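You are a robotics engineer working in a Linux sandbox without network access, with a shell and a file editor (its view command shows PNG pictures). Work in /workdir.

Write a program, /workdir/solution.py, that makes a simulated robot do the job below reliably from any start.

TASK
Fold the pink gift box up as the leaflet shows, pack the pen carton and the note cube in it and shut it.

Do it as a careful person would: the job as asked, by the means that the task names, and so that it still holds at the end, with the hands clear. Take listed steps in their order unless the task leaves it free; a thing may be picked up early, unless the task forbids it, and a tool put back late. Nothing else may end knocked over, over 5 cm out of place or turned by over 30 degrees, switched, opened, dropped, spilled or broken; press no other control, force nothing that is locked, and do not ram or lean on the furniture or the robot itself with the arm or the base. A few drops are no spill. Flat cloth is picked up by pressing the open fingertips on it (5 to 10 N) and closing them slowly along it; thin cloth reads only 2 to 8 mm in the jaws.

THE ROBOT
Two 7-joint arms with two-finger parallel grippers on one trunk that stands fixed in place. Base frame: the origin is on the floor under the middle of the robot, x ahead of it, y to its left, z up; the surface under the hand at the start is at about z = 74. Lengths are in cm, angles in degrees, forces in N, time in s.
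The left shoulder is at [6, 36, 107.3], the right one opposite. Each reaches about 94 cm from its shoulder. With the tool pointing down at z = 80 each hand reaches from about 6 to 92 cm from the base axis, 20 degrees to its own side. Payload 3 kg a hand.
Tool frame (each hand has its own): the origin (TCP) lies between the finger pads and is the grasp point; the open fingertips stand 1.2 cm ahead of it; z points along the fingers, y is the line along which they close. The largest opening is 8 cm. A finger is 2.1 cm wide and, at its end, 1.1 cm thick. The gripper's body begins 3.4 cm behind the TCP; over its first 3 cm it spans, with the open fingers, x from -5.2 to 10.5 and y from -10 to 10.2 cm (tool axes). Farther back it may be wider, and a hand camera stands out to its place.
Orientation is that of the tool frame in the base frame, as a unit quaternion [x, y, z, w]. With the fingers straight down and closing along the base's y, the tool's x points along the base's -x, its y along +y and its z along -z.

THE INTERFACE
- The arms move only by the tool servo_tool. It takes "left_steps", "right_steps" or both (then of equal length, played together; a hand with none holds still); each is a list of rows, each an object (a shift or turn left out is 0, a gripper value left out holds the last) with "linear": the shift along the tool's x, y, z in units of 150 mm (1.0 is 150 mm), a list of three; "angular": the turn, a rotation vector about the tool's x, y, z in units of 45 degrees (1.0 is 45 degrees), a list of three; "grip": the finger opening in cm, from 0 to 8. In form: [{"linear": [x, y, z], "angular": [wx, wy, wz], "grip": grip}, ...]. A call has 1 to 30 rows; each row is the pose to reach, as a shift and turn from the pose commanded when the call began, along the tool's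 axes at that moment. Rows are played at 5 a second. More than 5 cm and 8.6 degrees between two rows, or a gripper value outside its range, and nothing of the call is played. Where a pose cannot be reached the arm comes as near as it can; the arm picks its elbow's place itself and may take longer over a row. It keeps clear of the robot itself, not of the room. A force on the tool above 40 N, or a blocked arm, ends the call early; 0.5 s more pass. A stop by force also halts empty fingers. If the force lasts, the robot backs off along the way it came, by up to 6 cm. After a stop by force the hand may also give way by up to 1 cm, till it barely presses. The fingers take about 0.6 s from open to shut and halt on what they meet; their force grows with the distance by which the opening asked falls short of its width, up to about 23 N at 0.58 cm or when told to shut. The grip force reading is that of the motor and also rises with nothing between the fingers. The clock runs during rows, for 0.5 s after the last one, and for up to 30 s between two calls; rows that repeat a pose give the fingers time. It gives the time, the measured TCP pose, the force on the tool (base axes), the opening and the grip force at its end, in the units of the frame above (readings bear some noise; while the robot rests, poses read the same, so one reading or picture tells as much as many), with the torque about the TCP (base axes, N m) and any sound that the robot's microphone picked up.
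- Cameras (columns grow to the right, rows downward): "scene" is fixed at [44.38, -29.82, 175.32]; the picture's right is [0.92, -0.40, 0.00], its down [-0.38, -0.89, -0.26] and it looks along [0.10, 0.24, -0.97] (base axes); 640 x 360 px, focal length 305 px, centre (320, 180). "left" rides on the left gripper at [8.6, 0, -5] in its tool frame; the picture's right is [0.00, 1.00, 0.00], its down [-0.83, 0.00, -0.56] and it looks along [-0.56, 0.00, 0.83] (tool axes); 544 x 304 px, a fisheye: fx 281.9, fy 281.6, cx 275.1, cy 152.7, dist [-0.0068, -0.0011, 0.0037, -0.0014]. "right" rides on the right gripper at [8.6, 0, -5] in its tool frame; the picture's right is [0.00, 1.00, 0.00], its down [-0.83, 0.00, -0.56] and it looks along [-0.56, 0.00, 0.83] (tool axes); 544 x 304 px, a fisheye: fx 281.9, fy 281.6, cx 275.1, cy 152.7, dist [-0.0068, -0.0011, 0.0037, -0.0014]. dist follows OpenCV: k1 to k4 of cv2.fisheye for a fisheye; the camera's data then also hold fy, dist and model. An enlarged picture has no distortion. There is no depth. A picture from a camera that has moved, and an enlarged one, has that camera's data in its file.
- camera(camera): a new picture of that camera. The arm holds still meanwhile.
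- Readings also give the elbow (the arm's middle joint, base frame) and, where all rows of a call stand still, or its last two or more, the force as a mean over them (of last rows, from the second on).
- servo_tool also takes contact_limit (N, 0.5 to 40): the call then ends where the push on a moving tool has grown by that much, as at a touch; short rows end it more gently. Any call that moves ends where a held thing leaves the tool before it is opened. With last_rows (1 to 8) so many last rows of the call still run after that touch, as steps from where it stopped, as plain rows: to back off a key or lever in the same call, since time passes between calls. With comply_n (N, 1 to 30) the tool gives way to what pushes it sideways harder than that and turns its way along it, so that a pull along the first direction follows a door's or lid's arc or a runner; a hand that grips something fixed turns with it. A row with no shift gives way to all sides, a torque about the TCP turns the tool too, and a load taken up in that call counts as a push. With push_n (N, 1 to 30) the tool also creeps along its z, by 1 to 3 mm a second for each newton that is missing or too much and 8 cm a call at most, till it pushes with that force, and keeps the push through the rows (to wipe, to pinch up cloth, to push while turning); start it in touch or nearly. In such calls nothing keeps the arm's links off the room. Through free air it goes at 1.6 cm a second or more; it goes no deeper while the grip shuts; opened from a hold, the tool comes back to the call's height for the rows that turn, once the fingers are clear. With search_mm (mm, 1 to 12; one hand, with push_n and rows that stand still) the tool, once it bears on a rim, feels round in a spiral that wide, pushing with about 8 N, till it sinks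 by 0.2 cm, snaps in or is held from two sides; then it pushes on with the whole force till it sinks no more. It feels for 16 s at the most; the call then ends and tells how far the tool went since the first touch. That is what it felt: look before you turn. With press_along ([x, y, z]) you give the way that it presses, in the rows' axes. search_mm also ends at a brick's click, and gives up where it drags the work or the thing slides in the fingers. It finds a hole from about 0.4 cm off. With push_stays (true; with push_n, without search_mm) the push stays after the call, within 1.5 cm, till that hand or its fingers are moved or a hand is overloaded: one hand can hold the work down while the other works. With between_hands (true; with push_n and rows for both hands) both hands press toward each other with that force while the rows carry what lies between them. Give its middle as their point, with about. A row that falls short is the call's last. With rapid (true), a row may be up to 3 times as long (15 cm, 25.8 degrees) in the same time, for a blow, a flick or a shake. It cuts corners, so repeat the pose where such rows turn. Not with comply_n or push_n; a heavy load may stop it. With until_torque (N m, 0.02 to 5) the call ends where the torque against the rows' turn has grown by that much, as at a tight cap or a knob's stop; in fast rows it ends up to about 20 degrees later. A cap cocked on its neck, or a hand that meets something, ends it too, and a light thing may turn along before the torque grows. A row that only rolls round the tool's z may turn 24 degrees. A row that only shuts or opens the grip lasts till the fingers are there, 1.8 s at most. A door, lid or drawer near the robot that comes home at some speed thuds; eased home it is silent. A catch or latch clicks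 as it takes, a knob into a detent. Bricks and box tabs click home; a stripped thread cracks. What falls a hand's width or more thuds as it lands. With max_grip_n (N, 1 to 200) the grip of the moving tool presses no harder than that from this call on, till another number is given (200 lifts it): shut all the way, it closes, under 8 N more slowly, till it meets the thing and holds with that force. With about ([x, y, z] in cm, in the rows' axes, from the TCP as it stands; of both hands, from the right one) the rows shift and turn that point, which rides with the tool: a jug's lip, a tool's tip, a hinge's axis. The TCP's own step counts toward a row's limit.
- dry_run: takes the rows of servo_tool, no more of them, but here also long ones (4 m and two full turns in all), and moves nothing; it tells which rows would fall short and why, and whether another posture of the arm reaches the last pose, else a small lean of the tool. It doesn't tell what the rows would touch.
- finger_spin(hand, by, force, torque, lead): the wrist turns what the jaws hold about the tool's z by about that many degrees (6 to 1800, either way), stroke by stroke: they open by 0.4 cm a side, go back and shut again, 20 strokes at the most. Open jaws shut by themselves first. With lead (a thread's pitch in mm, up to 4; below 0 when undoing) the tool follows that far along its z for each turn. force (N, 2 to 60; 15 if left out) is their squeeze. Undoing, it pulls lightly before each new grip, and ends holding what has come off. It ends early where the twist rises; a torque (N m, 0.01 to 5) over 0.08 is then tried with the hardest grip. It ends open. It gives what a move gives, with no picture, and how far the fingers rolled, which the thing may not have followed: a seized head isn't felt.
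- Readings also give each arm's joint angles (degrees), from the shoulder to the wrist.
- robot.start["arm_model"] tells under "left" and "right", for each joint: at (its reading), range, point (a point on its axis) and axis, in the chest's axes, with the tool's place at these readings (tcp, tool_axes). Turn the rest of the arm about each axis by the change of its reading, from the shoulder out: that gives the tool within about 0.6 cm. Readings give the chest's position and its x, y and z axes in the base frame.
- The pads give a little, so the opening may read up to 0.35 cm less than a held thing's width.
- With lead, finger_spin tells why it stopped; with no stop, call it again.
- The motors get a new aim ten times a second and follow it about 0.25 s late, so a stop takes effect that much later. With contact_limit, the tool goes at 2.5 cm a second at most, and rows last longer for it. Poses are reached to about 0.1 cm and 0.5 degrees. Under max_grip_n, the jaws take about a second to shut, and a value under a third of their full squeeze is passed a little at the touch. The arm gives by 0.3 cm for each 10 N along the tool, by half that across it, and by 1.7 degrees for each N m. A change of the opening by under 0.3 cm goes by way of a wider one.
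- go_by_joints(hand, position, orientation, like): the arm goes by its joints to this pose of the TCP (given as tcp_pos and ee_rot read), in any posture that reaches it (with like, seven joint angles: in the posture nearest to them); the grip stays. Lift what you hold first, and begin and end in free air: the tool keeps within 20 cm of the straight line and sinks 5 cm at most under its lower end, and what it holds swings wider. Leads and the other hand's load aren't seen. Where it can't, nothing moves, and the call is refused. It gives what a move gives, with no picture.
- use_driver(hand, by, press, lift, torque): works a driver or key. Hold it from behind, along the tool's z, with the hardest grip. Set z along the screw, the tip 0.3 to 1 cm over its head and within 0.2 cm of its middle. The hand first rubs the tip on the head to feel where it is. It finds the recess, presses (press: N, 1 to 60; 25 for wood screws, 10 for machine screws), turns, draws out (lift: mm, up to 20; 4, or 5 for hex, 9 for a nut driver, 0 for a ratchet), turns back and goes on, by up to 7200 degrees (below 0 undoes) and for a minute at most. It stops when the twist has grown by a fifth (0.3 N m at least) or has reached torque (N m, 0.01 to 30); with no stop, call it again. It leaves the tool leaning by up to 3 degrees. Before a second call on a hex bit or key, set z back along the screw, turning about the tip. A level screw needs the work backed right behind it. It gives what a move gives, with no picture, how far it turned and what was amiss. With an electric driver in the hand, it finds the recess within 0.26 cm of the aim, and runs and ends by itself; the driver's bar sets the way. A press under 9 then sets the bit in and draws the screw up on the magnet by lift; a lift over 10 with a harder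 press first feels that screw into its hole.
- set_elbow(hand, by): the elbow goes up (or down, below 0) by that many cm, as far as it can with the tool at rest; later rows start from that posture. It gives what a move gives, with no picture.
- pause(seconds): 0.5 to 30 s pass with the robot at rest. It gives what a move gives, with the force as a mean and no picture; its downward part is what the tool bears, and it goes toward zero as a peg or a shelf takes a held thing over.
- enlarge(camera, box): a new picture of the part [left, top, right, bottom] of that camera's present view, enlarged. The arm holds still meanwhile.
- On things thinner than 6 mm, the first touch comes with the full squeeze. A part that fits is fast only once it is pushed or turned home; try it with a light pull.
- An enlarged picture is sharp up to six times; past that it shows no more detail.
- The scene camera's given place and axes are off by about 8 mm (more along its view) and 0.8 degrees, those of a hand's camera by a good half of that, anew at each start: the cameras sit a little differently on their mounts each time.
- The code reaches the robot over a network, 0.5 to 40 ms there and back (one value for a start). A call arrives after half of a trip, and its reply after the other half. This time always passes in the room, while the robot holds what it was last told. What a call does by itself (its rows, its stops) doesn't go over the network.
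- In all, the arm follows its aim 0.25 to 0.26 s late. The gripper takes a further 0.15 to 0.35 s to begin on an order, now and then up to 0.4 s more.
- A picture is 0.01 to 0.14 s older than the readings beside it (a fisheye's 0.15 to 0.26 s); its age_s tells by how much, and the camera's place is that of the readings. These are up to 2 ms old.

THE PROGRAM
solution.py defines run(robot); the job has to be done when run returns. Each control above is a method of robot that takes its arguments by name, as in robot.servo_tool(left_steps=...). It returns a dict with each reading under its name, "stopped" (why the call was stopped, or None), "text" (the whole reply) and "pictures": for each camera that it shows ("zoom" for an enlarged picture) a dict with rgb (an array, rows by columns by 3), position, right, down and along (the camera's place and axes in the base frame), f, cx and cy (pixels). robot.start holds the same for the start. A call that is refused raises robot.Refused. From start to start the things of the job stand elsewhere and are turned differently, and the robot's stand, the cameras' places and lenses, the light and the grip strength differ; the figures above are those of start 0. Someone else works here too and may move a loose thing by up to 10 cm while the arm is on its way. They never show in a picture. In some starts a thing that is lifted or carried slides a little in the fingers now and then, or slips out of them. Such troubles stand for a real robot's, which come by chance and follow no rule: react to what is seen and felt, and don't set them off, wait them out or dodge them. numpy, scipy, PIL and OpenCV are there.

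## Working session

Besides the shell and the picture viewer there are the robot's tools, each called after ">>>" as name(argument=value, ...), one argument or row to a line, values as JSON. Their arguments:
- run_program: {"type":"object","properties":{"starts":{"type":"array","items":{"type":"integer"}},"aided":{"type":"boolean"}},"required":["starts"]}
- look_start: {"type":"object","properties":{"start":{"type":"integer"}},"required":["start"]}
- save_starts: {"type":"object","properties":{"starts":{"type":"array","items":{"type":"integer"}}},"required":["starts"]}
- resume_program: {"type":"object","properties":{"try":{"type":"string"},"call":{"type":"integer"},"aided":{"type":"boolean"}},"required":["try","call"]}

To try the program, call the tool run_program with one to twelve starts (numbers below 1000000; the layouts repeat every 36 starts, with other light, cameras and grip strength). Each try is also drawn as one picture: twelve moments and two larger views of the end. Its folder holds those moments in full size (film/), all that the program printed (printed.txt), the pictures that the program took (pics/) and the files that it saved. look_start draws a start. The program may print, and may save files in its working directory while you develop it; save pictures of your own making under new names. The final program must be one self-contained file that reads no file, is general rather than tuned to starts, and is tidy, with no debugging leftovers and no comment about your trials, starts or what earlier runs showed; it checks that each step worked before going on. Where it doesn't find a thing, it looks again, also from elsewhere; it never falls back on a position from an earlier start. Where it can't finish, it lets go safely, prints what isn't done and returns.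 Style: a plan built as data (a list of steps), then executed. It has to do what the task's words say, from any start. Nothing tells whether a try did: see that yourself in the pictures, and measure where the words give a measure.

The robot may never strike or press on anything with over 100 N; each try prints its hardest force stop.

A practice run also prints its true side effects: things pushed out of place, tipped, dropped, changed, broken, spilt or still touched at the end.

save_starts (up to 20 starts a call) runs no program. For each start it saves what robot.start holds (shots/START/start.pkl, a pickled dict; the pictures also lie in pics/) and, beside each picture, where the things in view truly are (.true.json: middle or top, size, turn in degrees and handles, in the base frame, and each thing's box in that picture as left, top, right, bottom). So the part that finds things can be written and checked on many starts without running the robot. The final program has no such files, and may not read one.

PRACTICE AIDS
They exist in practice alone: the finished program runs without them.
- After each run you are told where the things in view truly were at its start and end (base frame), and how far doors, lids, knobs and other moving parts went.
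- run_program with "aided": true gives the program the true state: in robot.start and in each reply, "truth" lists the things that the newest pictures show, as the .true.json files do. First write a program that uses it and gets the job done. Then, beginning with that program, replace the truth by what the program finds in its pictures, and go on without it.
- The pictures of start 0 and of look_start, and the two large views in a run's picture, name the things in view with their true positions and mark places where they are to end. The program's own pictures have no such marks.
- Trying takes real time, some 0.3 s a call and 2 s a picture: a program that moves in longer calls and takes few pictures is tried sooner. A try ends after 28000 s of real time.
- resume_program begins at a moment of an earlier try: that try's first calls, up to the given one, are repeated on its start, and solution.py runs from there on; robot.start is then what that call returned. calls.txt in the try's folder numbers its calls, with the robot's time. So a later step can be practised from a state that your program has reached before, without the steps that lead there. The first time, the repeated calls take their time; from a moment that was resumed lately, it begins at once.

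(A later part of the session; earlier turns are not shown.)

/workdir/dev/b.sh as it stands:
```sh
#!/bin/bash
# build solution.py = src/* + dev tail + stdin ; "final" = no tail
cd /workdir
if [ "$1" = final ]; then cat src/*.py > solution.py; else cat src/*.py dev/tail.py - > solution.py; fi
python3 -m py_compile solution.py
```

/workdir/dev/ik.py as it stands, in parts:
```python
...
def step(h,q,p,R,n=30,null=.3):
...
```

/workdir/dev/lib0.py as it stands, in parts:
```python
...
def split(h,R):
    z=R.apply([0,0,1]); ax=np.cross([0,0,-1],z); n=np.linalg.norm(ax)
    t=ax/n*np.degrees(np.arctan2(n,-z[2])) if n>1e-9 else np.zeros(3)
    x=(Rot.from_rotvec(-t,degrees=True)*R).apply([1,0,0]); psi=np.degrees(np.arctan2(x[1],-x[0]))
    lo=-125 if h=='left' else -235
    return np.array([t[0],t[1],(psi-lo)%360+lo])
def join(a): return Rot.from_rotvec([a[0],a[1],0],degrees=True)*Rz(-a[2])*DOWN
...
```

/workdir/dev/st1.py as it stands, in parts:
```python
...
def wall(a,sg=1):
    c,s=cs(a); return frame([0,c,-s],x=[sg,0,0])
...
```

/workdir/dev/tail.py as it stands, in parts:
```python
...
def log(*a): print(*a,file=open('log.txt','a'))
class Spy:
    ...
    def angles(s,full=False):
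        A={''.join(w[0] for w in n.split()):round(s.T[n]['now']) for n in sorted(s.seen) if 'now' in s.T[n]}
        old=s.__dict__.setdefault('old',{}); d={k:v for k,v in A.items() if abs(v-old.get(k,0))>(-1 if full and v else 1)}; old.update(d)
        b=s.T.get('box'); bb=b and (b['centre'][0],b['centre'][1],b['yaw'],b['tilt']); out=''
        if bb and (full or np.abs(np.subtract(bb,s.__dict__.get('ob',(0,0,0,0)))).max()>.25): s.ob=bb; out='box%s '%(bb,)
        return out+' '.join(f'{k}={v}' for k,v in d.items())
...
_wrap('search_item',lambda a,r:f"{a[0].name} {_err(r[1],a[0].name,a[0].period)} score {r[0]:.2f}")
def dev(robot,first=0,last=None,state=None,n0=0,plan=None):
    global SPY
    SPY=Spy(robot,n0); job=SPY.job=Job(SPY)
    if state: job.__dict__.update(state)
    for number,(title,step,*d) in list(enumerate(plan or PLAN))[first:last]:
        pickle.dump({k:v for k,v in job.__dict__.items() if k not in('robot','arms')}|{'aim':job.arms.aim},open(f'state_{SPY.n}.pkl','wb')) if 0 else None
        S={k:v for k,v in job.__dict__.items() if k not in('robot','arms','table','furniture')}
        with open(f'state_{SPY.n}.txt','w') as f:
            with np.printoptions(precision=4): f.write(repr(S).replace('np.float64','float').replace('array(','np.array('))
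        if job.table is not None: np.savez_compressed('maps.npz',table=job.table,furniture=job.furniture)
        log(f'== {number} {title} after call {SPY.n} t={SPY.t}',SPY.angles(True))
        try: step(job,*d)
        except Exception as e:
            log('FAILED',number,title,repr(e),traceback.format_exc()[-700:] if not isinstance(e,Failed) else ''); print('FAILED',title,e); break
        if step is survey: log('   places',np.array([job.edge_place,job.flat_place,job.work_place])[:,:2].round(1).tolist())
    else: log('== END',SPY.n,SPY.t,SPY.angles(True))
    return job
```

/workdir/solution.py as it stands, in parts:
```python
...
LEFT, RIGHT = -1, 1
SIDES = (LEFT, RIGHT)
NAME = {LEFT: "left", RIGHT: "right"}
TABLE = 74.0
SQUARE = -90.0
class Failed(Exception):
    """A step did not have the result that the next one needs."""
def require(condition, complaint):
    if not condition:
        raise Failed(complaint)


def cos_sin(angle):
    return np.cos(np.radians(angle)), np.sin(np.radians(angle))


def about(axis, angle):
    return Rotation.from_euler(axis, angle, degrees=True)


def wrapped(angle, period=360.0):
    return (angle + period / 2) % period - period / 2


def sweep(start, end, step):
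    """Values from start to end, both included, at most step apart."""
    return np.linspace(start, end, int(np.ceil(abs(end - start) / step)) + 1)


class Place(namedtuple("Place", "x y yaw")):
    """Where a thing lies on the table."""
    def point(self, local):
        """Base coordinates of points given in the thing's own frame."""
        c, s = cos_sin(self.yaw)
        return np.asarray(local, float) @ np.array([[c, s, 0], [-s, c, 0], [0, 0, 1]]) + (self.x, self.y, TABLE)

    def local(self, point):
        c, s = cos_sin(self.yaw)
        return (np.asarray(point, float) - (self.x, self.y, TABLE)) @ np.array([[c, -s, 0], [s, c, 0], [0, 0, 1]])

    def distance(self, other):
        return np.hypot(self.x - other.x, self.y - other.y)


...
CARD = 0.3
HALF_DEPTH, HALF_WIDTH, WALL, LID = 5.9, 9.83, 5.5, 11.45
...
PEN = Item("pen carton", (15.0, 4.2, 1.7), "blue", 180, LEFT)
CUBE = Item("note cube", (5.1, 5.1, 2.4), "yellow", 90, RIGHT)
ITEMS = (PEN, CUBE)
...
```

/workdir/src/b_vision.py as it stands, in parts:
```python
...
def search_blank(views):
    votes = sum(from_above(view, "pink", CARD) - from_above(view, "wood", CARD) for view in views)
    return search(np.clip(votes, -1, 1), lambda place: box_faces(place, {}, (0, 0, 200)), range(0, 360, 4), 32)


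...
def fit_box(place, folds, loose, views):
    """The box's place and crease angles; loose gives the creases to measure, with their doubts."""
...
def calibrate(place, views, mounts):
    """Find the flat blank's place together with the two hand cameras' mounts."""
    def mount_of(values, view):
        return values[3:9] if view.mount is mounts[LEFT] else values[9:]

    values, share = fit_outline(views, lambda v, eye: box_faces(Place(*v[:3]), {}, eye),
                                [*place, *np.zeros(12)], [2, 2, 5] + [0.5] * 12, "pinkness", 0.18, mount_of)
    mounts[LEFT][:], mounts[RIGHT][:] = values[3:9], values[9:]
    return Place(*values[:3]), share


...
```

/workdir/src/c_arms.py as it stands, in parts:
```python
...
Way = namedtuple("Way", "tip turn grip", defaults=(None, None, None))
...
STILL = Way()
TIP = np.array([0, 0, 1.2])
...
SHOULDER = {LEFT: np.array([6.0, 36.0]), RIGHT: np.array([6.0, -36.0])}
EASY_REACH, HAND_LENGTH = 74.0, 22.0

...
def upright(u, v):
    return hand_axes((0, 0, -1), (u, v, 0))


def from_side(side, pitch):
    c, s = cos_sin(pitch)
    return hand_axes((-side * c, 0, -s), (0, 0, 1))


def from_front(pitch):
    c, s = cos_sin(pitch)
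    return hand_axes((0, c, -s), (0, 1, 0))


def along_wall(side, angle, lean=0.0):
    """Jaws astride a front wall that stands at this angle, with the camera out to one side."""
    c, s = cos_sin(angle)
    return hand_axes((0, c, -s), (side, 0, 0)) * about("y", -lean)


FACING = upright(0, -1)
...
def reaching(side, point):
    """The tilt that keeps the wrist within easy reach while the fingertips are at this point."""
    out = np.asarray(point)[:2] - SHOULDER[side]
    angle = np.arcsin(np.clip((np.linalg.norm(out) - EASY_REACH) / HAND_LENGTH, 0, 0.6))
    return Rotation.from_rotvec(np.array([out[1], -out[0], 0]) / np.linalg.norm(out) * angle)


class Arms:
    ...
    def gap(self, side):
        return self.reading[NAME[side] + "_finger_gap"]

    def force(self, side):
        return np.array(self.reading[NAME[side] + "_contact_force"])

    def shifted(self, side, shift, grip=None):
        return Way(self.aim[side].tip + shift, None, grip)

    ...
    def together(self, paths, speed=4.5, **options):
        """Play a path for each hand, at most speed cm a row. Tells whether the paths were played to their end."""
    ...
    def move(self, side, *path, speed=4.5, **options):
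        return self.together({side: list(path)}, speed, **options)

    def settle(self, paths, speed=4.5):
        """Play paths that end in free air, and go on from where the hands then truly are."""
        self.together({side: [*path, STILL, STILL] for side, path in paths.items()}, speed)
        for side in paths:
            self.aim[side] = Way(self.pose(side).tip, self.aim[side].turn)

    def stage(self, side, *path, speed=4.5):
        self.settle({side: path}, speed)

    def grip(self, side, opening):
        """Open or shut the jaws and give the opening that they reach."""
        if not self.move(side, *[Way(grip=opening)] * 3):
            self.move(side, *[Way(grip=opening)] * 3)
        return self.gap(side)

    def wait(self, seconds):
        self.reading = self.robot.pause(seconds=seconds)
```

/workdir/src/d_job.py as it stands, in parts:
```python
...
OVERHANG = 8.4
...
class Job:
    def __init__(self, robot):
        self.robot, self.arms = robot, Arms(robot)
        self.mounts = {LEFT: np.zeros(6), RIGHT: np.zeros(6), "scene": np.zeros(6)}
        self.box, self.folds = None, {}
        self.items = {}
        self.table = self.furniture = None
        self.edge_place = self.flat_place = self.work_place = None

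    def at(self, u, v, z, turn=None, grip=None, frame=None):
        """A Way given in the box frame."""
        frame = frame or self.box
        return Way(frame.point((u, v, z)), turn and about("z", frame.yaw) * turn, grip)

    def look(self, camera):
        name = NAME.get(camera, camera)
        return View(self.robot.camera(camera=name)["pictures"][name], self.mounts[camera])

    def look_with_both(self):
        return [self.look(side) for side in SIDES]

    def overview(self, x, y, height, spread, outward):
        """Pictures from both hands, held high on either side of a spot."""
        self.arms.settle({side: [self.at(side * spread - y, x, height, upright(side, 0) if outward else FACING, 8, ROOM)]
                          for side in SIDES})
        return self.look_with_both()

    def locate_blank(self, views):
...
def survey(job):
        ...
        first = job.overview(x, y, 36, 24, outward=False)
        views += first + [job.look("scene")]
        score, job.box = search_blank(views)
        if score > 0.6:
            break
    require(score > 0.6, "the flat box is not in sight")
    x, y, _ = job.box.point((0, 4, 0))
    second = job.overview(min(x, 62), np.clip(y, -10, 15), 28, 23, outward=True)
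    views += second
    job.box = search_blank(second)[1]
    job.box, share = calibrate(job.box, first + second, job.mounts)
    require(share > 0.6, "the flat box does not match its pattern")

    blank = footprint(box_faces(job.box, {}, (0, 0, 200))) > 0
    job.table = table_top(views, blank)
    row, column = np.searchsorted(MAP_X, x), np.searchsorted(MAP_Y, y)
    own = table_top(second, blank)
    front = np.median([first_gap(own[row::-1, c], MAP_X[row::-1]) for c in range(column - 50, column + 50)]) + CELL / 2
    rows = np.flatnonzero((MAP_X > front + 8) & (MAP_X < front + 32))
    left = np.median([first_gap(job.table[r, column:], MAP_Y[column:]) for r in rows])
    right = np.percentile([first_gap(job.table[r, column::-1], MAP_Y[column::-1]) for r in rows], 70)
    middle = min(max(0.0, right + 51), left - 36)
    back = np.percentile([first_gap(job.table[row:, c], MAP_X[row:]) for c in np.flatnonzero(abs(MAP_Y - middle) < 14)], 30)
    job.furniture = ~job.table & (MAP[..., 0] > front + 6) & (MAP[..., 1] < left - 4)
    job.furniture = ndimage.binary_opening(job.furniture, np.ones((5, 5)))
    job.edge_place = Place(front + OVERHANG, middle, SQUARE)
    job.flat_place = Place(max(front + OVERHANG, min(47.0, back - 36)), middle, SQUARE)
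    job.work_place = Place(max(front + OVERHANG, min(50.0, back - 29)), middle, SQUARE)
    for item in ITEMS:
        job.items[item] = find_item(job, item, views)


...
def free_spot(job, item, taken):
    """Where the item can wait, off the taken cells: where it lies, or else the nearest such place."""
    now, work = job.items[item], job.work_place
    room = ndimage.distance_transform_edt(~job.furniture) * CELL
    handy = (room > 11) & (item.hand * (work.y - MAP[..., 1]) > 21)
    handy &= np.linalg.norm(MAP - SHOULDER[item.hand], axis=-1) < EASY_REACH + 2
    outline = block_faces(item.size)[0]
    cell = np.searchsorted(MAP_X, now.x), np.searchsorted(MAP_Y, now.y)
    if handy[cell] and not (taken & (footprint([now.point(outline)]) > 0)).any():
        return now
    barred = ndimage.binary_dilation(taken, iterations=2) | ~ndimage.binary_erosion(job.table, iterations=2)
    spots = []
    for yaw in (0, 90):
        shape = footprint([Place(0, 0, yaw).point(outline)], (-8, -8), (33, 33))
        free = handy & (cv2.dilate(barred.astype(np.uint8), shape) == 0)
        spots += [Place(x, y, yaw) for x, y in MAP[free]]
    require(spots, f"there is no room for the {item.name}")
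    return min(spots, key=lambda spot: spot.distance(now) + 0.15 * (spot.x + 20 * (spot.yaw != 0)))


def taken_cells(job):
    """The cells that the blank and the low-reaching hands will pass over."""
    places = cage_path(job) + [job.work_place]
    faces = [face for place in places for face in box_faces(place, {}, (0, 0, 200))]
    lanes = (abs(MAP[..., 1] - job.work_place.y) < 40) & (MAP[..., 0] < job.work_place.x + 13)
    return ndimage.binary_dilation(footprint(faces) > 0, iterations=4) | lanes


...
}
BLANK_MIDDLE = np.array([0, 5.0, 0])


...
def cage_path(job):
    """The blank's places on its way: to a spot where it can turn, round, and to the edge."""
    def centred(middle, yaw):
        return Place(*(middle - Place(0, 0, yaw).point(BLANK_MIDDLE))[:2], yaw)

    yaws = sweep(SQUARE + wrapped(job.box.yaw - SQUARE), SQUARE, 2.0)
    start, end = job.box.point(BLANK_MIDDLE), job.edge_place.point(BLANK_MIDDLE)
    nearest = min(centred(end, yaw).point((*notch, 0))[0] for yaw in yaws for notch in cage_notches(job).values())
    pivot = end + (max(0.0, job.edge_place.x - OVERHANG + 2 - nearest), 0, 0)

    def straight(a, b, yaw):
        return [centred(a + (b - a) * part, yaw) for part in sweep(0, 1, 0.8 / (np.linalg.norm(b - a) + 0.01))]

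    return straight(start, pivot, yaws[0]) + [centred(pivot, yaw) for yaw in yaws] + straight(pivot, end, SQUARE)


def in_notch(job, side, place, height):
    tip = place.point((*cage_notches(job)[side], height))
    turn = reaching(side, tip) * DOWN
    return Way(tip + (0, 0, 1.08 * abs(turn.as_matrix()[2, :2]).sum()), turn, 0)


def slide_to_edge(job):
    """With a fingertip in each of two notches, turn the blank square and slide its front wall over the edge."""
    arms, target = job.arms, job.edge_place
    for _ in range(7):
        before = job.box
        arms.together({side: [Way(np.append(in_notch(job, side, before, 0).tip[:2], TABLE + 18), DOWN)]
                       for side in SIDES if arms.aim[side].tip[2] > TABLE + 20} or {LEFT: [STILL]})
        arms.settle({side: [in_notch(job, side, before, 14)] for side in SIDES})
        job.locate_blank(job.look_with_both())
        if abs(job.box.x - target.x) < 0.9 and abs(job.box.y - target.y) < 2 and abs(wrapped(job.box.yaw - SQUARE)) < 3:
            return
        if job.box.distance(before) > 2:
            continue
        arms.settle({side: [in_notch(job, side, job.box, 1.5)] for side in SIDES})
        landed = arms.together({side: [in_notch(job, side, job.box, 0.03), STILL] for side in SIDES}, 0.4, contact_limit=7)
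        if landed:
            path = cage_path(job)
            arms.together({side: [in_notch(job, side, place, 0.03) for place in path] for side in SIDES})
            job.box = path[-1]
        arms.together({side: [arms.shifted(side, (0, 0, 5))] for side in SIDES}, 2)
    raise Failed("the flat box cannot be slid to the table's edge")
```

```bash
cd /workdir
python3 - <<'E'
p='/workdir/src/b_vision.py'; s=open(p).read()
s=s.replace("[2, 2, 5] + [0.5] * 12","[2, 2, 5] + [0.5, 0.5, 0.9, 0.5, 0.5, 0.5] * 2")
open(p,'w').write(s)
p='/workdir/src/c_arms.py'; s=open(p).read()
s=s.replace("EASY_REACH, HAND_LENGTH = 74.0, 22.0","EASY_REACH, HAND_LENGTH = 76.5, 22.0\nEASY_POSTURE = [10, 10, 0, 125, 0, 40, 10]")
s+='''
    def ease(self, side):
        """Give the arm its usual posture again if elbow or wrist have wandered; the hand stays where it is."""
        joints = self.reading[NAME[side] + "_joint angles"]
        if max(abs(joints[2]), abs(joints[4])) > 30:
            tip, turn, _ = self.aim[side]
            self.reading = self.robot.go_by_joints(hand=NAME[side], position=(tip - turn.apply(TIP)).tolist(),
                                                   orientation=turn.as_quat().tolist(), like=EASY_POSTURE)
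'''
open(p,'w').write(s)
p='/workdir/src/d_job.py'; s=open(p).read()
s=s.replace('''    views += second
    job.box = search_blank(second)[1]
    job.box, share = calibrate(job.box, first + second, job.mounts)
''','''    third = job.overview(min(x - 2, 62), np.clip(y, -10, 15), 16, 16, outward=False)
    views += second + third
    job.box = search_blank(second)[1]
    job.box, share = calibrate(job.box, first + second + third, job.mounts)
''')
s=s.replace("Place(max(front + OVERHANG, min(47.0, back - 36)), middle, SQUARE)","Place(max(front + 6, min(47.0, back - 36)), middle, SQUARE)")
s=s.replace("Place(max(front + OVERHANG, min(50.0, back - 29)), middle, SQUARE)","Place(max(front + 7.5, min(50.0, back - 29)), middle, SQUARE)")
s=s.replace("job.work_place.y) < 40)","job.work_place.y) < 42)").replace("< EASY_REACH + 2","< EASY_REACH")
s=s.replace("yaws = sweep(SQUARE + wrapped(job.box.yaw - SQUARE), SQUARE, 2.0)","yaws = sweep(SQUARE + wrapped(job.box.yaw - SQUARE), SQUARE, 1.1)").replace("sweep(0, 1, 0.8 / (","sweep(0, 1, 0.36 / (")
a=s.index('def slide_to_edge')
s=s[:a]+'''def slide_to_edge(job):
    """With a fingertip in each of two notches, turn the blank square and slide its front wall over the edge."""
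    arms, target = job.arms, job.edge_place
    for _ in range(8):
        before = job.box
        arms.settle({side: [arms.shifted(side, (0, 0, max(0, TABLE + 14 - arms.aim[side].tip[2]))),
                            in_notch(job, side, before, 14)] for side in SIDES})
        job.locate_blank(job.look_with_both())
        if abs(job.box.x - target.x) < 1 and abs(job.box.y - target.y) < 2 and abs(wrapped(job.box.yaw - SQUARE)) < 3.5:
            return
        if job.box.distance(before) > 2:
            continue
        arms.settle({side: [in_notch(job, side, job.box, 1.2)] for side in SIDES})
        if arms.together({side: [in_notch(job, side, job.box, SKIM)] for side in SIDES}, 0.3, contact_limit=5):
            path = cage_path(job)
            ways = {side: [in_notch(job, side, place, SKIM) for place in path] for side in SIDES}
            arms.together(ways, contact_limit=22)
            job.box = path[np.argmin([np.linalg.norm(way.tip - arms.aim[LEFT].tip) for way in ways[LEFT]])]
    raise Failed("the flat box cannot be slid to the table's edge")
'''
s=s.replace("BLANK_MIDDLE = np.array([0, 5.0, 0])","BLANK_MIDDLE = np.array([0, 5.0, 0])\nSKIM = 0.12")
open(p,'w').write(s)
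E
cat > src/e_fold.py <<'E'


# ---------------------------------------------------------------- helpers for folding

def stand_by(job, *sides):
    """Bring hands that are clear of the box to their waiting places beside it."""
    job.arms.settle({side: [job.at(side * 27, -5, 24, FACING, 8)] for side in sides})
    for side in sides:
        job.arms.ease(side)


def measure(job, sides, **doubts):
    """Update the box's place, and the creases that are named, from these hands' pictures."""
    views = [job.look(side) for side in sides]
    place, folds, share = fit_box(job.box, job.folds, doubts, views)
    require(share > 0.3, "the box is not where and as it should be")
    job.box, job.folds = place, folds


def press(job, side, u, v, turn, opening):
    """Pin the card to the table with both fingertips."""
    arms = job.arms
    touching = CARD + abs(turn.as_matrix()[2]) @ (1.05, opening / 2 + 1.1, 0)
    arms.stage(side, job.at(u, v, 4, turn, opening), job.at(u, v, touching + 1))
    arms.move(side, job.at(u, v, touching - 0.7), STILL, speed=0.4)
    require(arms.force(side)[2] > 10, "the fingertips found nothing to press on")


class Anchor:
    """A hand that holds the box by its front wall."""

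    def __init__(self, job, side, u, lean=0.0):
        self.job, self.side, self.u, self.lean = job, side, u, lean

    def way(self, angle, tilt=0.0, lift=0.0, out=2.4, grip=None):
        """The hand on the wall at this angle, with the floor tilted up about its back crease."""
        (c, s), (wall_c, wall_s) = cos_sin(tilt), cos_sin(tilt + angle)
        return self.job.at(self.side * self.u, HALF_DEPTH * (1 - 2 * c) - out * wall_c,
                           CARD / 2 + lift + 2 * HALF_DEPTH * s + out * wall_s,
                           along_wall(self.side, tilt + angle, self.lean), grip)

    def take(self, angle, *approach):
        arms = self.job.arms
        arms.stage(self.side, *approach, self.way(angle, out=7.8, grip=4))
        arms.move(self.side, self.way(angle), speed=1.5)
        require(0.12 < arms.grip(self.side, 0) < 0.5, "the front wall is not in the fingers")

    def bend(self, start, end, lift=-0.3):
        self.job.arms.move(self.side, *(self.way(angle, lift=lift) for angle in sweep(start, end, 6)), STILL)

    def carry(self, angle, place):
        self.job.arms.move(self.side, self.way(angle, lift=0.1))
        self.job.box = place
        self.job.arms.move(self.side, self.way(angle, lift=0.1), STILL, speed=1.2)

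    def let_go(self, angle, opening=4):
        self.job.arms.move(self.side, self.way(angle))
        self.job.arms.grip(self.side, opening)
        self.job.arms.move(self.side, self.way(angle, out=8), speed=2)


# ---------------------------------------------------------------- front and back wall

def under_front_wall(job, angle, pitch, gap=0.0):
    """Fingertips that push the front wall from outside while it stands at this angle."""
    (c, s), (pitch_c, pitch_s) = cos_sin(angle), cos_sin(pitch)
    along, outward = np.array([-c, s]), np.array([-s, -c])
    edge = (-HALF_DEPTH, CARD / 2) + WALL * along + (CARD / 2 + gap) * outward
    tip = edge + 1.3 * (np.array([pitch_c, -pitch_s]) if angle < pitch else -along) - 1.05 * np.array([pitch_s, pitch_c])
    return job.at(0, *tip, from_front(pitch))


def break_front_crease(job):
    """Lift the overhanging front wall from below while the floor is pinned, then take hold of it."""
    arms = job.arms
    pitch = np.interp(job.box.x, (37, 43), (58, 45))
    pinning = upright(0, 1) * about("y", -20)
    arms.together({
        LEFT: [job.at(-15, 8, 13, upright(-1, 0), 6), job.at(-8, 8, 11, upright(0, 1)), job.at(0, 2, 6, pinning)],
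        RIGHT: [job.at(18, 0, 14, upright(1, 0), 3), job.at(14, -13, 12, upright(0.5, 1)),
                job.at(3, -13.6, 6, from_front(pitch))]})
    press(job, LEFT, 0, 0, pinning, 6)
    arms.stage(RIGHT, job.at(0, -13.4, 2), job.at(0, -13.4, -2), speed=2)
    arms.move(RIGHT, under_front_wall(job, 0, pitch, gap=0.3),
              *(under_front_wall(job, angle, pitch - max(0, angle - 45) / 5) for angle in sweep(0, 100, 5)), STILL, STILL,
              *(under_front_wall(job, angle, pitch - 10) for angle in sweep(100, 50, 10)),
              job.at(0, -12.5, 4, from_front(pitch - 3)), speed=2)
    job.folds["front"] = 52
    arms.move(LEFT, arms.shifted(LEFT, (0, 0, 1.5)), job.at(-8, 3, 10, upright(0, 1)), job.at(-18, 0, 18, upright(-1, 0), 8))
    arms.stage(LEFT, STILL)
    measure(job, [LEFT], front=10)
    angle = max(job.folds["front"], pitch + 4)
    job.anchor = Anchor(job, RIGHT, 7.5)
    job.anchor.take(angle, job.at(4, -13, 10, from_front(62), 4))
    job.anchor.bend(angle, 62, lift=0.1)
    job.anchor.carry(62, job.flat_place)
    job.folds["front"] = 62


def break_back_crease(job):
    """Pin the back wall and swing the floor up by the front wall, so that the lid no longer lies flat."""
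    arms, anchor = job.arms, job.anchor
    pinning = upright(0, 1) * about("y", -15)
    arms.move(LEFT, job.at(-12, 8, 11, upright(-1, 1), 3), job.at(-6, 9, 6, pinning))
    press(job, LEFT, -6, 9, pinning, 3)

    def swing(start, end):
        return [anchor.way(62 - 0.18 * tilt, tilt, lift=0.15) for tilt in sweep(start, end, 5)]

    arms.move(RIGHT, *swing(0, 60), *[STILL] * 5, *swing(60, 25))
    arms.move(LEFT, arms.shifted(LEFT, (0, 0, 2)), speed=1)
    arms.move(LEFT, job.at(-10, 8, 16, upright(-1, 1), 8), job.at(-18, 0, 20, upright(-1, 0)))
    arms.stage(RIGHT, *swing(25, 0))
    job.folds["back"] = 21
    measure(job, [LEFT], back=8)
    require(job.folds["back"] > 13, "the back wall has not come up")


def on_front_edge(job, angle, above=0.0):
    c, s = cos_sin(angle)
    return job.at(-7.5, -HALF_DEPTH - WALL * c - 0.45, WALL * s - 0.15 * c + above, upright(-1, 0), 0)


def set_front_wall(job):
    """Press the front wall far over and hold it, so that it springs back to about upright."""
    arms, anchor = job.arms, job.anchor
    anchor.bend(62, 120, lift=0.15)
    arms.stage(LEFT, on_front_edge(job, 120, 5), on_front_edge(job, 120, 1))
    arms.move(LEFT, on_front_edge(job, 120), STILL, speed=0.4)
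    anchor.let_go(120, opening=2.5)
    pinning = along_wall(RIGHT, 90, 12)
    arms.move(RIGHT, job.at(18.5, 0, 10, pinning, 7), speed=2)
    arms.move(LEFT, *(on_front_edge(job, angle) for angle in sweep(120, 143, 4)), STILL)
    press(job, RIGHT, 18.5, 1, pinning, 7)
    arms.wait(14)
    arms.move(LEFT, *(on_front_edge(job, angle) for angle in sweep(143, 84, 6)), on_front_edge(job, 84, 5))
    job.folds["front"] = 82


def behind_flap(job, angle, gap=0.0):
    """Fingertips behind the far edge of the blank while back wall and lid stand at this angle."""
    c, s = cos_sin(angle)
    length = np.interp(angle, (80, 100), (21.85, 20.25))
    way = job.at(-3, HALF_DEPTH + length * c + 1.2 + gap, 20.25 * s + np.interp(angle, (45, 55), (-1.05, 0.15)), FACING, 0)
    return way._replace(turn=reaching(LEFT, way.tip) * way.turn)


def set_back_wall(job):
    """Push lid and back wall far over and hold them, while the other hand still pins the blank."""
    arms = job.arms
    start = behind_flap(job, job.folds["back"] - 3, gap=1.2)
    arms.move(LEFT, job.at(-10, 10, 18, upright(-1, -1)), start._replace(tip=start.tip + (0, 0, 9)))
    arms.stage(LEFT, start)
    arms.move(LEFT, *(behind_flap(job, angle) for angle in (*sweep(job.folds["back"] - 3, 130, 5), *sweep(133, 148, 3))))
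    arms.wait(12)
    arms.move(LEFT, *(behind_flap(job, angle) for angle in sweep(145, 70, 5)), job.at(-3, 17, 25), job.at(-27, 14, 25))
    arms.move(RIGHT, arms.shifted(RIGHT, (0, 0, 3)), job.at(24, -4, 16, upright(1, 0)))
    job.folds["back"] = 76
    stand_by(job, LEFT, RIGHT)
    measure(job, SIDES, front=8, back=8, lid=5)
    require(job.folds["front"] > 68 and job.folds["back"] > 66, "front and back wall do not stand")


def hold_box(job, side, u, lean):
    """Take the front wall with this hand, stand it upright and bring the box square to its working place."""
    job.anchor = anchor = Anchor(job, side, u, lean)
    angle = job.folds["front"]
    anchor.take(angle, job.at(side * 22, -12, 20, upright(side, 0), 4), job.at(side * u, -12, 14))
    anchor.bend(angle, 88, lift=0.1)
    anchor.carry(88, job.work_place)
    anchor.bend(88, 88)
    job.folds["front"] = 88
    measure(job, [-side], back=5, lid=5)


def release_box(job):
    side = job.anchor.side
    job.anchor.let_go(88)
    job.arms.move(side, job.at(side * job.anchor.u, -13, 14, upright(side, 0)), job.at(side * 22, -12, 20))


def measure_afresh(job):
    """With both hands back at their waiting places, see where the box now is."""
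    stand_by(job, LEFT, RIGHT)
    measure(job, SIDES, front=3, back=3, lid=8)


# ---------------------------------------------------------------- the sides

def at_ear(job, side, end, angle, wall, opening):
    """One finger outside an ear that stands at this angle. end is -1 for the front ear, 1 for the back ear."""
    (wall_c, wall_s), (c, s) = cos_sin(wall), cos_sin(angle)
    along, inward = np.array([0, end * wall_c, wall_s]), np.array([0, -end * wall_s, wall_c])
    out = np.array([side, 0, 0])
    u, v, z = (side * 9.49, end * HALF_DEPTH, CARD / 2) + 1.7 * along + (3.7 * c + 0.15 * s) * out + (3.7 * s - 0.15 * c) * inward
    return job.at(u + side * 0.6, v - end * opening / 2, max(1.7, z - 0.7), from_side(side, 35), opening)


def fold_ears(job, side):
    """Turn the front ear and the back ear in, first one by one and then both together."""
    arms, back = job.arms, job.folds["back"]

    def outside(way, out, up=0.0):
        return way._replace(tip=job.box.point(job.box.local(way.tip) + (side * out, 0, up)))

    start = at_ear(job, side, -1, -25, 88, 3)
    arms.move(side, job.at(side * 27, -7, 18, from_side(side, 60), 3), outside(start, 6, 8))
    arms.stage(side, outside(start, 4))
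    arms.move(side, start, *(at_ear(job, side, -1, angle, 88, 3) for angle in sweep(-20, 70, 10)), *[STILL] * 4)
    start = at_ear(job, side, 1, -25, back, 7)
    arms.move(side, job.at(side * 17, -1, 2), job.at(side * 17, 1, 2, grip=7), outside(start, 4), start, speed=3)
    arms.move(side, *(at_ear(job, side, 1, angle, back, np.interp(angle, (0, 50), (7, 2))) for angle in sweep(-20, 80, 10)),
              *[STILL] * 3)
    arms.move(side, job.at(side * 16.5, 1, 2), job.at(side * 16.5, 0.2, 2, grip=8), *[STILL] * 3, speed=3)
    deepest = 8.7 if back < 82 else 9.6
    arms.move(side, *(job.at(side * u, 0.2, 1.8, grip=np.interp(u, (10.3, 13), (5.4, 8))) for u in sweep(14, deepest, 0.7)), STILL)
    arms.wait(4)
    arms.move(side, job.at(side * 16, 0, 2.5, grip=4.4), job.at(side * 25, -3.6, 4, from_side(side, 45), 0), speed=2)
    job.folds.update({("front ear", side): 60, ("back ear", side): 55})


def press_ears_home(job, side):
    """Bend both ears much further, for a side whose walls can no longer give way to the rising side wall."""
    arms, turn = job.arms, from_front(75) * about("z", 180)
    arms.move(side, job.at(side * 28, -3, 12, from_side(side, 70)), job.at(side * 26, -2, 12, turn))
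    for v, deepest in ((-2.35, 7.6), (1.9, 7.2)):
        arms.stage(side, job.at(side * 15, v, 2.6))
        arms.move(side, job.at(side * 11, v, 2.4), speed=2)
        arms.move(side, job.at(side * deepest, v, 2.4), speed=0.4, contact_limit=7)
        arms.wait(4)
        arms.move(side, job.at(side * 15, v, 2.6), speed=2)
    arms.move(side, job.at(side * 26, -2, 12), job.at(side * 28, -3, 12, from_side(side, 70)),
              job.at(side * 25, -3.6, 4, from_side(side, 45)))
    job.folds.update({("front ear", side): 75, ("back ear", side): 75})


def under_side_wall(job, side, angle):
    """Fingertips that push the end of the side flap from outside while it stands at this angle."""
    (c, s), half = cos_sin(angle), np.sqrt(0.5)
    along = np.array([c, s])
    edge = (HALF_WIDTH, CARD / 2) + 11.6 * along + CARD / 2 * np.array([s, -c])
    u, z = edge - 1.5 * (np.array([half, half]) if angle < 45 else along) + 1.05 * np.array([half, -half])
    return job.at(side * u, -3.3, max(z, 1.1), from_side(side, 45))


def raise_side(job, side, wall):
    """Tip the box to get a finger under the side flap, set the box down and swing the flap up.

    wall is the angle at which the front wall is held meanwhile.
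    """
    arms, anchor = job.arms, job.anchor
    anchor.bend(88, wall, lift=0)
    tipping = [anchor.way(wall - min(4, 85 - wall) * tilt / 20, tilt) for tilt in sweep(0, 20, 5)]
    arms.move(-side, *tipping)
    arms.stage(side, job.at(side * 24.5, -3.5, 4), job.at(side * 24, -3.5, 1.1), speed=2)
    arms.move(side, job.at(side * 21.1, -3.5, 1.1), speed=1)
    arms.move(-side, *tipping[::-1], anchor.way(wall, lift=-0.25), STILL)
    arms.move(side, *(under_side_wall(job, side, angle) for angle in sweep(16, 88, 4)), *[STILL] * 3,
              *(under_side_wall(job, side, angle) for angle in sweep(80, 40, 10)), job.at(side * 24, -3, 9))
    job.folds["outer", side] = 45


def over_side(job, side, pad, z, opening=4.6):
    """Jaws across the side wall, with the inner finger's pad at this distance from the middle."""
    return job.at(side * (pad + opening / 2), -1, z, FACING, opening)


def fold_inner_wall(job, side, wall):
    """Bring the side flap upright with the inner finger and bend its upper half over into the box."""
    arms = job.arms
    rising = [over_side(job, side, HALF_WIDTH + 1.25 + 11.5 * c, 11.5 * s - 1.15) for c, s in map(cos_sin, sweep(25, 85, 5))]
    arms.move(side, job.at(side * 28, -2, 12, from_side(side, 75), 4.6))
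    arms.stage(side, job.at(side * 27, -1, 11, FACING))
    arms.move(side, *rising)
    job.anchor.bend(wall, 88)
    arms.move(side, *(over_side(job, side, *spot) for spot in ((10.85, 10.3), (9.3, 10), (7.9, 9.1), (7, 7.8), (6.7, 6.8))),
              speed=0.6)


def steady_lid(job, side):
    """Let go of the front wall and push lid and back wall upright, so that the back ear lies low."""
    arms = job.arms
    job.anchor.let_go(88)
    arms.move(side, job.at(side * 8, -4, 26, upright(side, 0), 0), job.at(side * 6.5, 18, 26))
    arms.stage(side, job.at(side * 6.5, 18, 18))
    arms.move(side, job.at(side * 6.5, 12, 19.5), job.at(side * 6.5, 6.6, 20), STILL, speed=1)


def lock_side(job, side):
    """Push the inner wall down and pinch the double wall low, till its tabs click into the floor."""
    arms = job.arms
    down = [over_side(job, side, *spot) for spot in ((6.4, 5.6), (6.3, 4.8), (6.3, 4), (6.4, 2.6))]
    require(arms.move(side, *down, speed=0.4, contact_limit=15), "the inner wall does not go down")
    arms.move(side, *(over_side(job, side, 10.5 - opening, 2.6, opening) for opening in (4, 3.5, 3, 3, 3)))
    arms.move(side, over_side(job, side, 7.4, 1.1, 3), speed=0.3, contact_limit=10)
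    arms.move(side, *[job.at(side * 9.3, -1, 1.1, grip=0)] * 12)
    require(0.7 < arms.gap(side) < 1.0, "the side wall does not close")
    arms.move(side, *[job.at(side * 9.4, -1, 1.1, grip=3)] * 5)
    arms.move(side, job.at(side * 9.4, -1, 8), job.at(side * 24, -5, 14), speed=2)
    job.folds.update({(name, side): angle for name, angle in
                      (("front ear", 89), ("back ear", 89), ("outer", 90), ("rim", 80), ("inner", 100))})
    job.folds.update(front=87, back=87)


def leave_lid(job, side):
    job.arms.move(side, job.at(side * 6.5, 11, 20), job.at(side * 6.5, 11, 26), job.at(side * 27, 4, 26), speed=3)
E
cat > src/z_plan.py <<'E'


# ---------------------------------------------------------------- the plan

PLAN = [
    ("look over the table", survey),
    ("set the pen carton aside", set_aside, PEN),
    ("set the note cube aside", set_aside, CUBE),
    ("slide the flat box to the table's edge", slide_to_edge),
    ("lift the front wall", break_front_crease),
    ("bend the back crease", break_back_crease),
    ("stand the front wall up", set_front_wall),
    ("stand the back wall up", set_back_wall),
    ("hold the box with the right hand", hold_box, RIGHT, 7, 12),
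    ("fold the left ears in", fold_ears, LEFT),
    ("raise the left side", raise_side, LEFT, 73),
    ("fold the left inner wall over", fold_inner_wall, LEFT, 73),
    ("hold the back wall upright", steady_lid, RIGHT),
    ("lock the left side", lock_side, LEFT),
    ("let go of the back wall", leave_lid, RIGHT),
    ("look at the box", measure_afresh),
    ("hold the box with the left hand", hold_box, LEFT, 7, 12),
    ("fold the right ears in", fold_ears, RIGHT),
    ("press the right ears home", press_ears_home, RIGHT),
    ("raise the right side", raise_side, RIGHT, 85),
    ("fold the right inner wall over", fold_inner_wall, RIGHT, 85),
    ("lock the right side", lock_side, RIGHT),
]


def run(robot):
    job = Job(robot)
    for number, (title, step, *details) in enumerate(PLAN):
        try:
            step(job, *details)
        except (Failed, robot.Refused) as trouble:
            print(f"Could not {title}: {trouble}.")
            print("Not done:", "; ".join(entry[0] for entry in PLAN[number:]))
            return
    print("The box is folded, packed and shut.")
E
python3 - <<'E'
p='/workdir/src/d_job.py'; s=open(p).read()
s=s.replace("self.box, self.folds = None, {}","self.box, self.folds, self.anchor = None, {}, None")
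open(p,'w').write(s)
p='/workdir/dev/tail.py'; s=open(p).read()
a=s.index('def dev(')
s=s[:a]+'''def dev(robot,first=0,last=None,state=None,n0=0,plan=None,peek=True):
    global SPY
    SPY=Spy(robot,n0); job=SPY.job=Job(SPY)
    if state:
        import base64,zlib
        S=pickle.loads(zlib.decompress(base64.b64decode(state)))
        for k in ('box','edge_place','flat_place','work_place'): S[k]=Place(*S[k])
        S['items']={it:Place(*S['items'][it.name]) for it in ITEMS}
        job.arms.aim={s:Way(p,Rotation.from_quat(q)) for s,(p,q) in S.pop('aim').items()}
        S['anchor']=S['anchor'] and Anchor(job,*S['anchor']); job.__dict__.update(S)
    for number,(title,step,*d) in list(enumerate(plan or PLAN))[first:last]:
        if job.table is not None:
            S={k:v for k,v in job.__dict__.items() if k not in('robot','arms')}
            for k in ('box','edge_place','flat_place','work_place'): S[k]=tuple(S[k])
            S['items']={it.name:tuple(p) for it,p in job.items.items()}; S['aim']={s:(w.tip,w.turn.as_quat()) for s,w in job.arms.aim.items()}
            S['anchor']=job.anchor and (job.anchor.side,job.anchor.u,job.anchor.lean)
            pickle.dump(S,open(f'state_{number}_{SPY.n}.pkl','wb'))
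        n=SPY.n
        if peek and number>4: SPY.camera(camera='scene')
        log(f'== {number} {title} after call {n} t={SPY.t}',SPY.angles(True))
        try: step(job,*d)
        except Exception as e:
            log('FAILED',number,title,repr(e),traceback.format_exc()[-700:] if not isinstance(e,Failed) else ''); print('FAILED',title,e); break
        if step is survey: log('   places',np.array([job.edge_place,job.flat_place,job.work_place])[:,:2].round(1).tolist())
    else:
        if peek: SPY.camera(camera='scene')
        log('== END',SPY.n,SPY.t,SPY.angles(True))
    return job
'''
open(p,'w').write(s)
open('/workdir/dev/res.py','w').write('''import sys,glob,base64,zlib,subprocess
# usage: res.py <try> <step number in that try> [last] [step number now]
t,k=sys.argv[1],int(sys.argv[2]); last=sys.argv[3] if len(sys.argv)>3 else 'None'; now=sys.argv[4] if len(sys.argv)>4 else k
f=sorted(glob.glob(f'/workdir/runs/{t}/state_{k}_*.pkl'))[0]; n=int(f.split('_')[-1][:-4])
S=base64.b64encode(zlib.compress(open(f,'rb').read())).decode()
subprocess.run(['/workdir/dev/b.sh'],input=f"def run(robot): dev(robot,{now},{last},'{S}',{n})\\n",text=True); print('resume',t,'call',n)
''')
open('/workdir/dev/l.sh','w').write('''#!/bin/bash
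# l.sh N [v]: logs of the last N tries (v = every call)
cd /workdir; for d in $(ls -d runs/* | tail -${1:-1}); do echo $d; if [ "$2" = v ]; then cut -c1-${3:-170} $d/log.txt; else grep -v -E '^  #|search_item' $d/log.txt | cut -c1-${3:-190}; fi; done
''')
E
chmod +x dev/l.sh; echo "def run(robot): dev(robot,0,8)" | dev/b.sh
```

```text
(no output)
```

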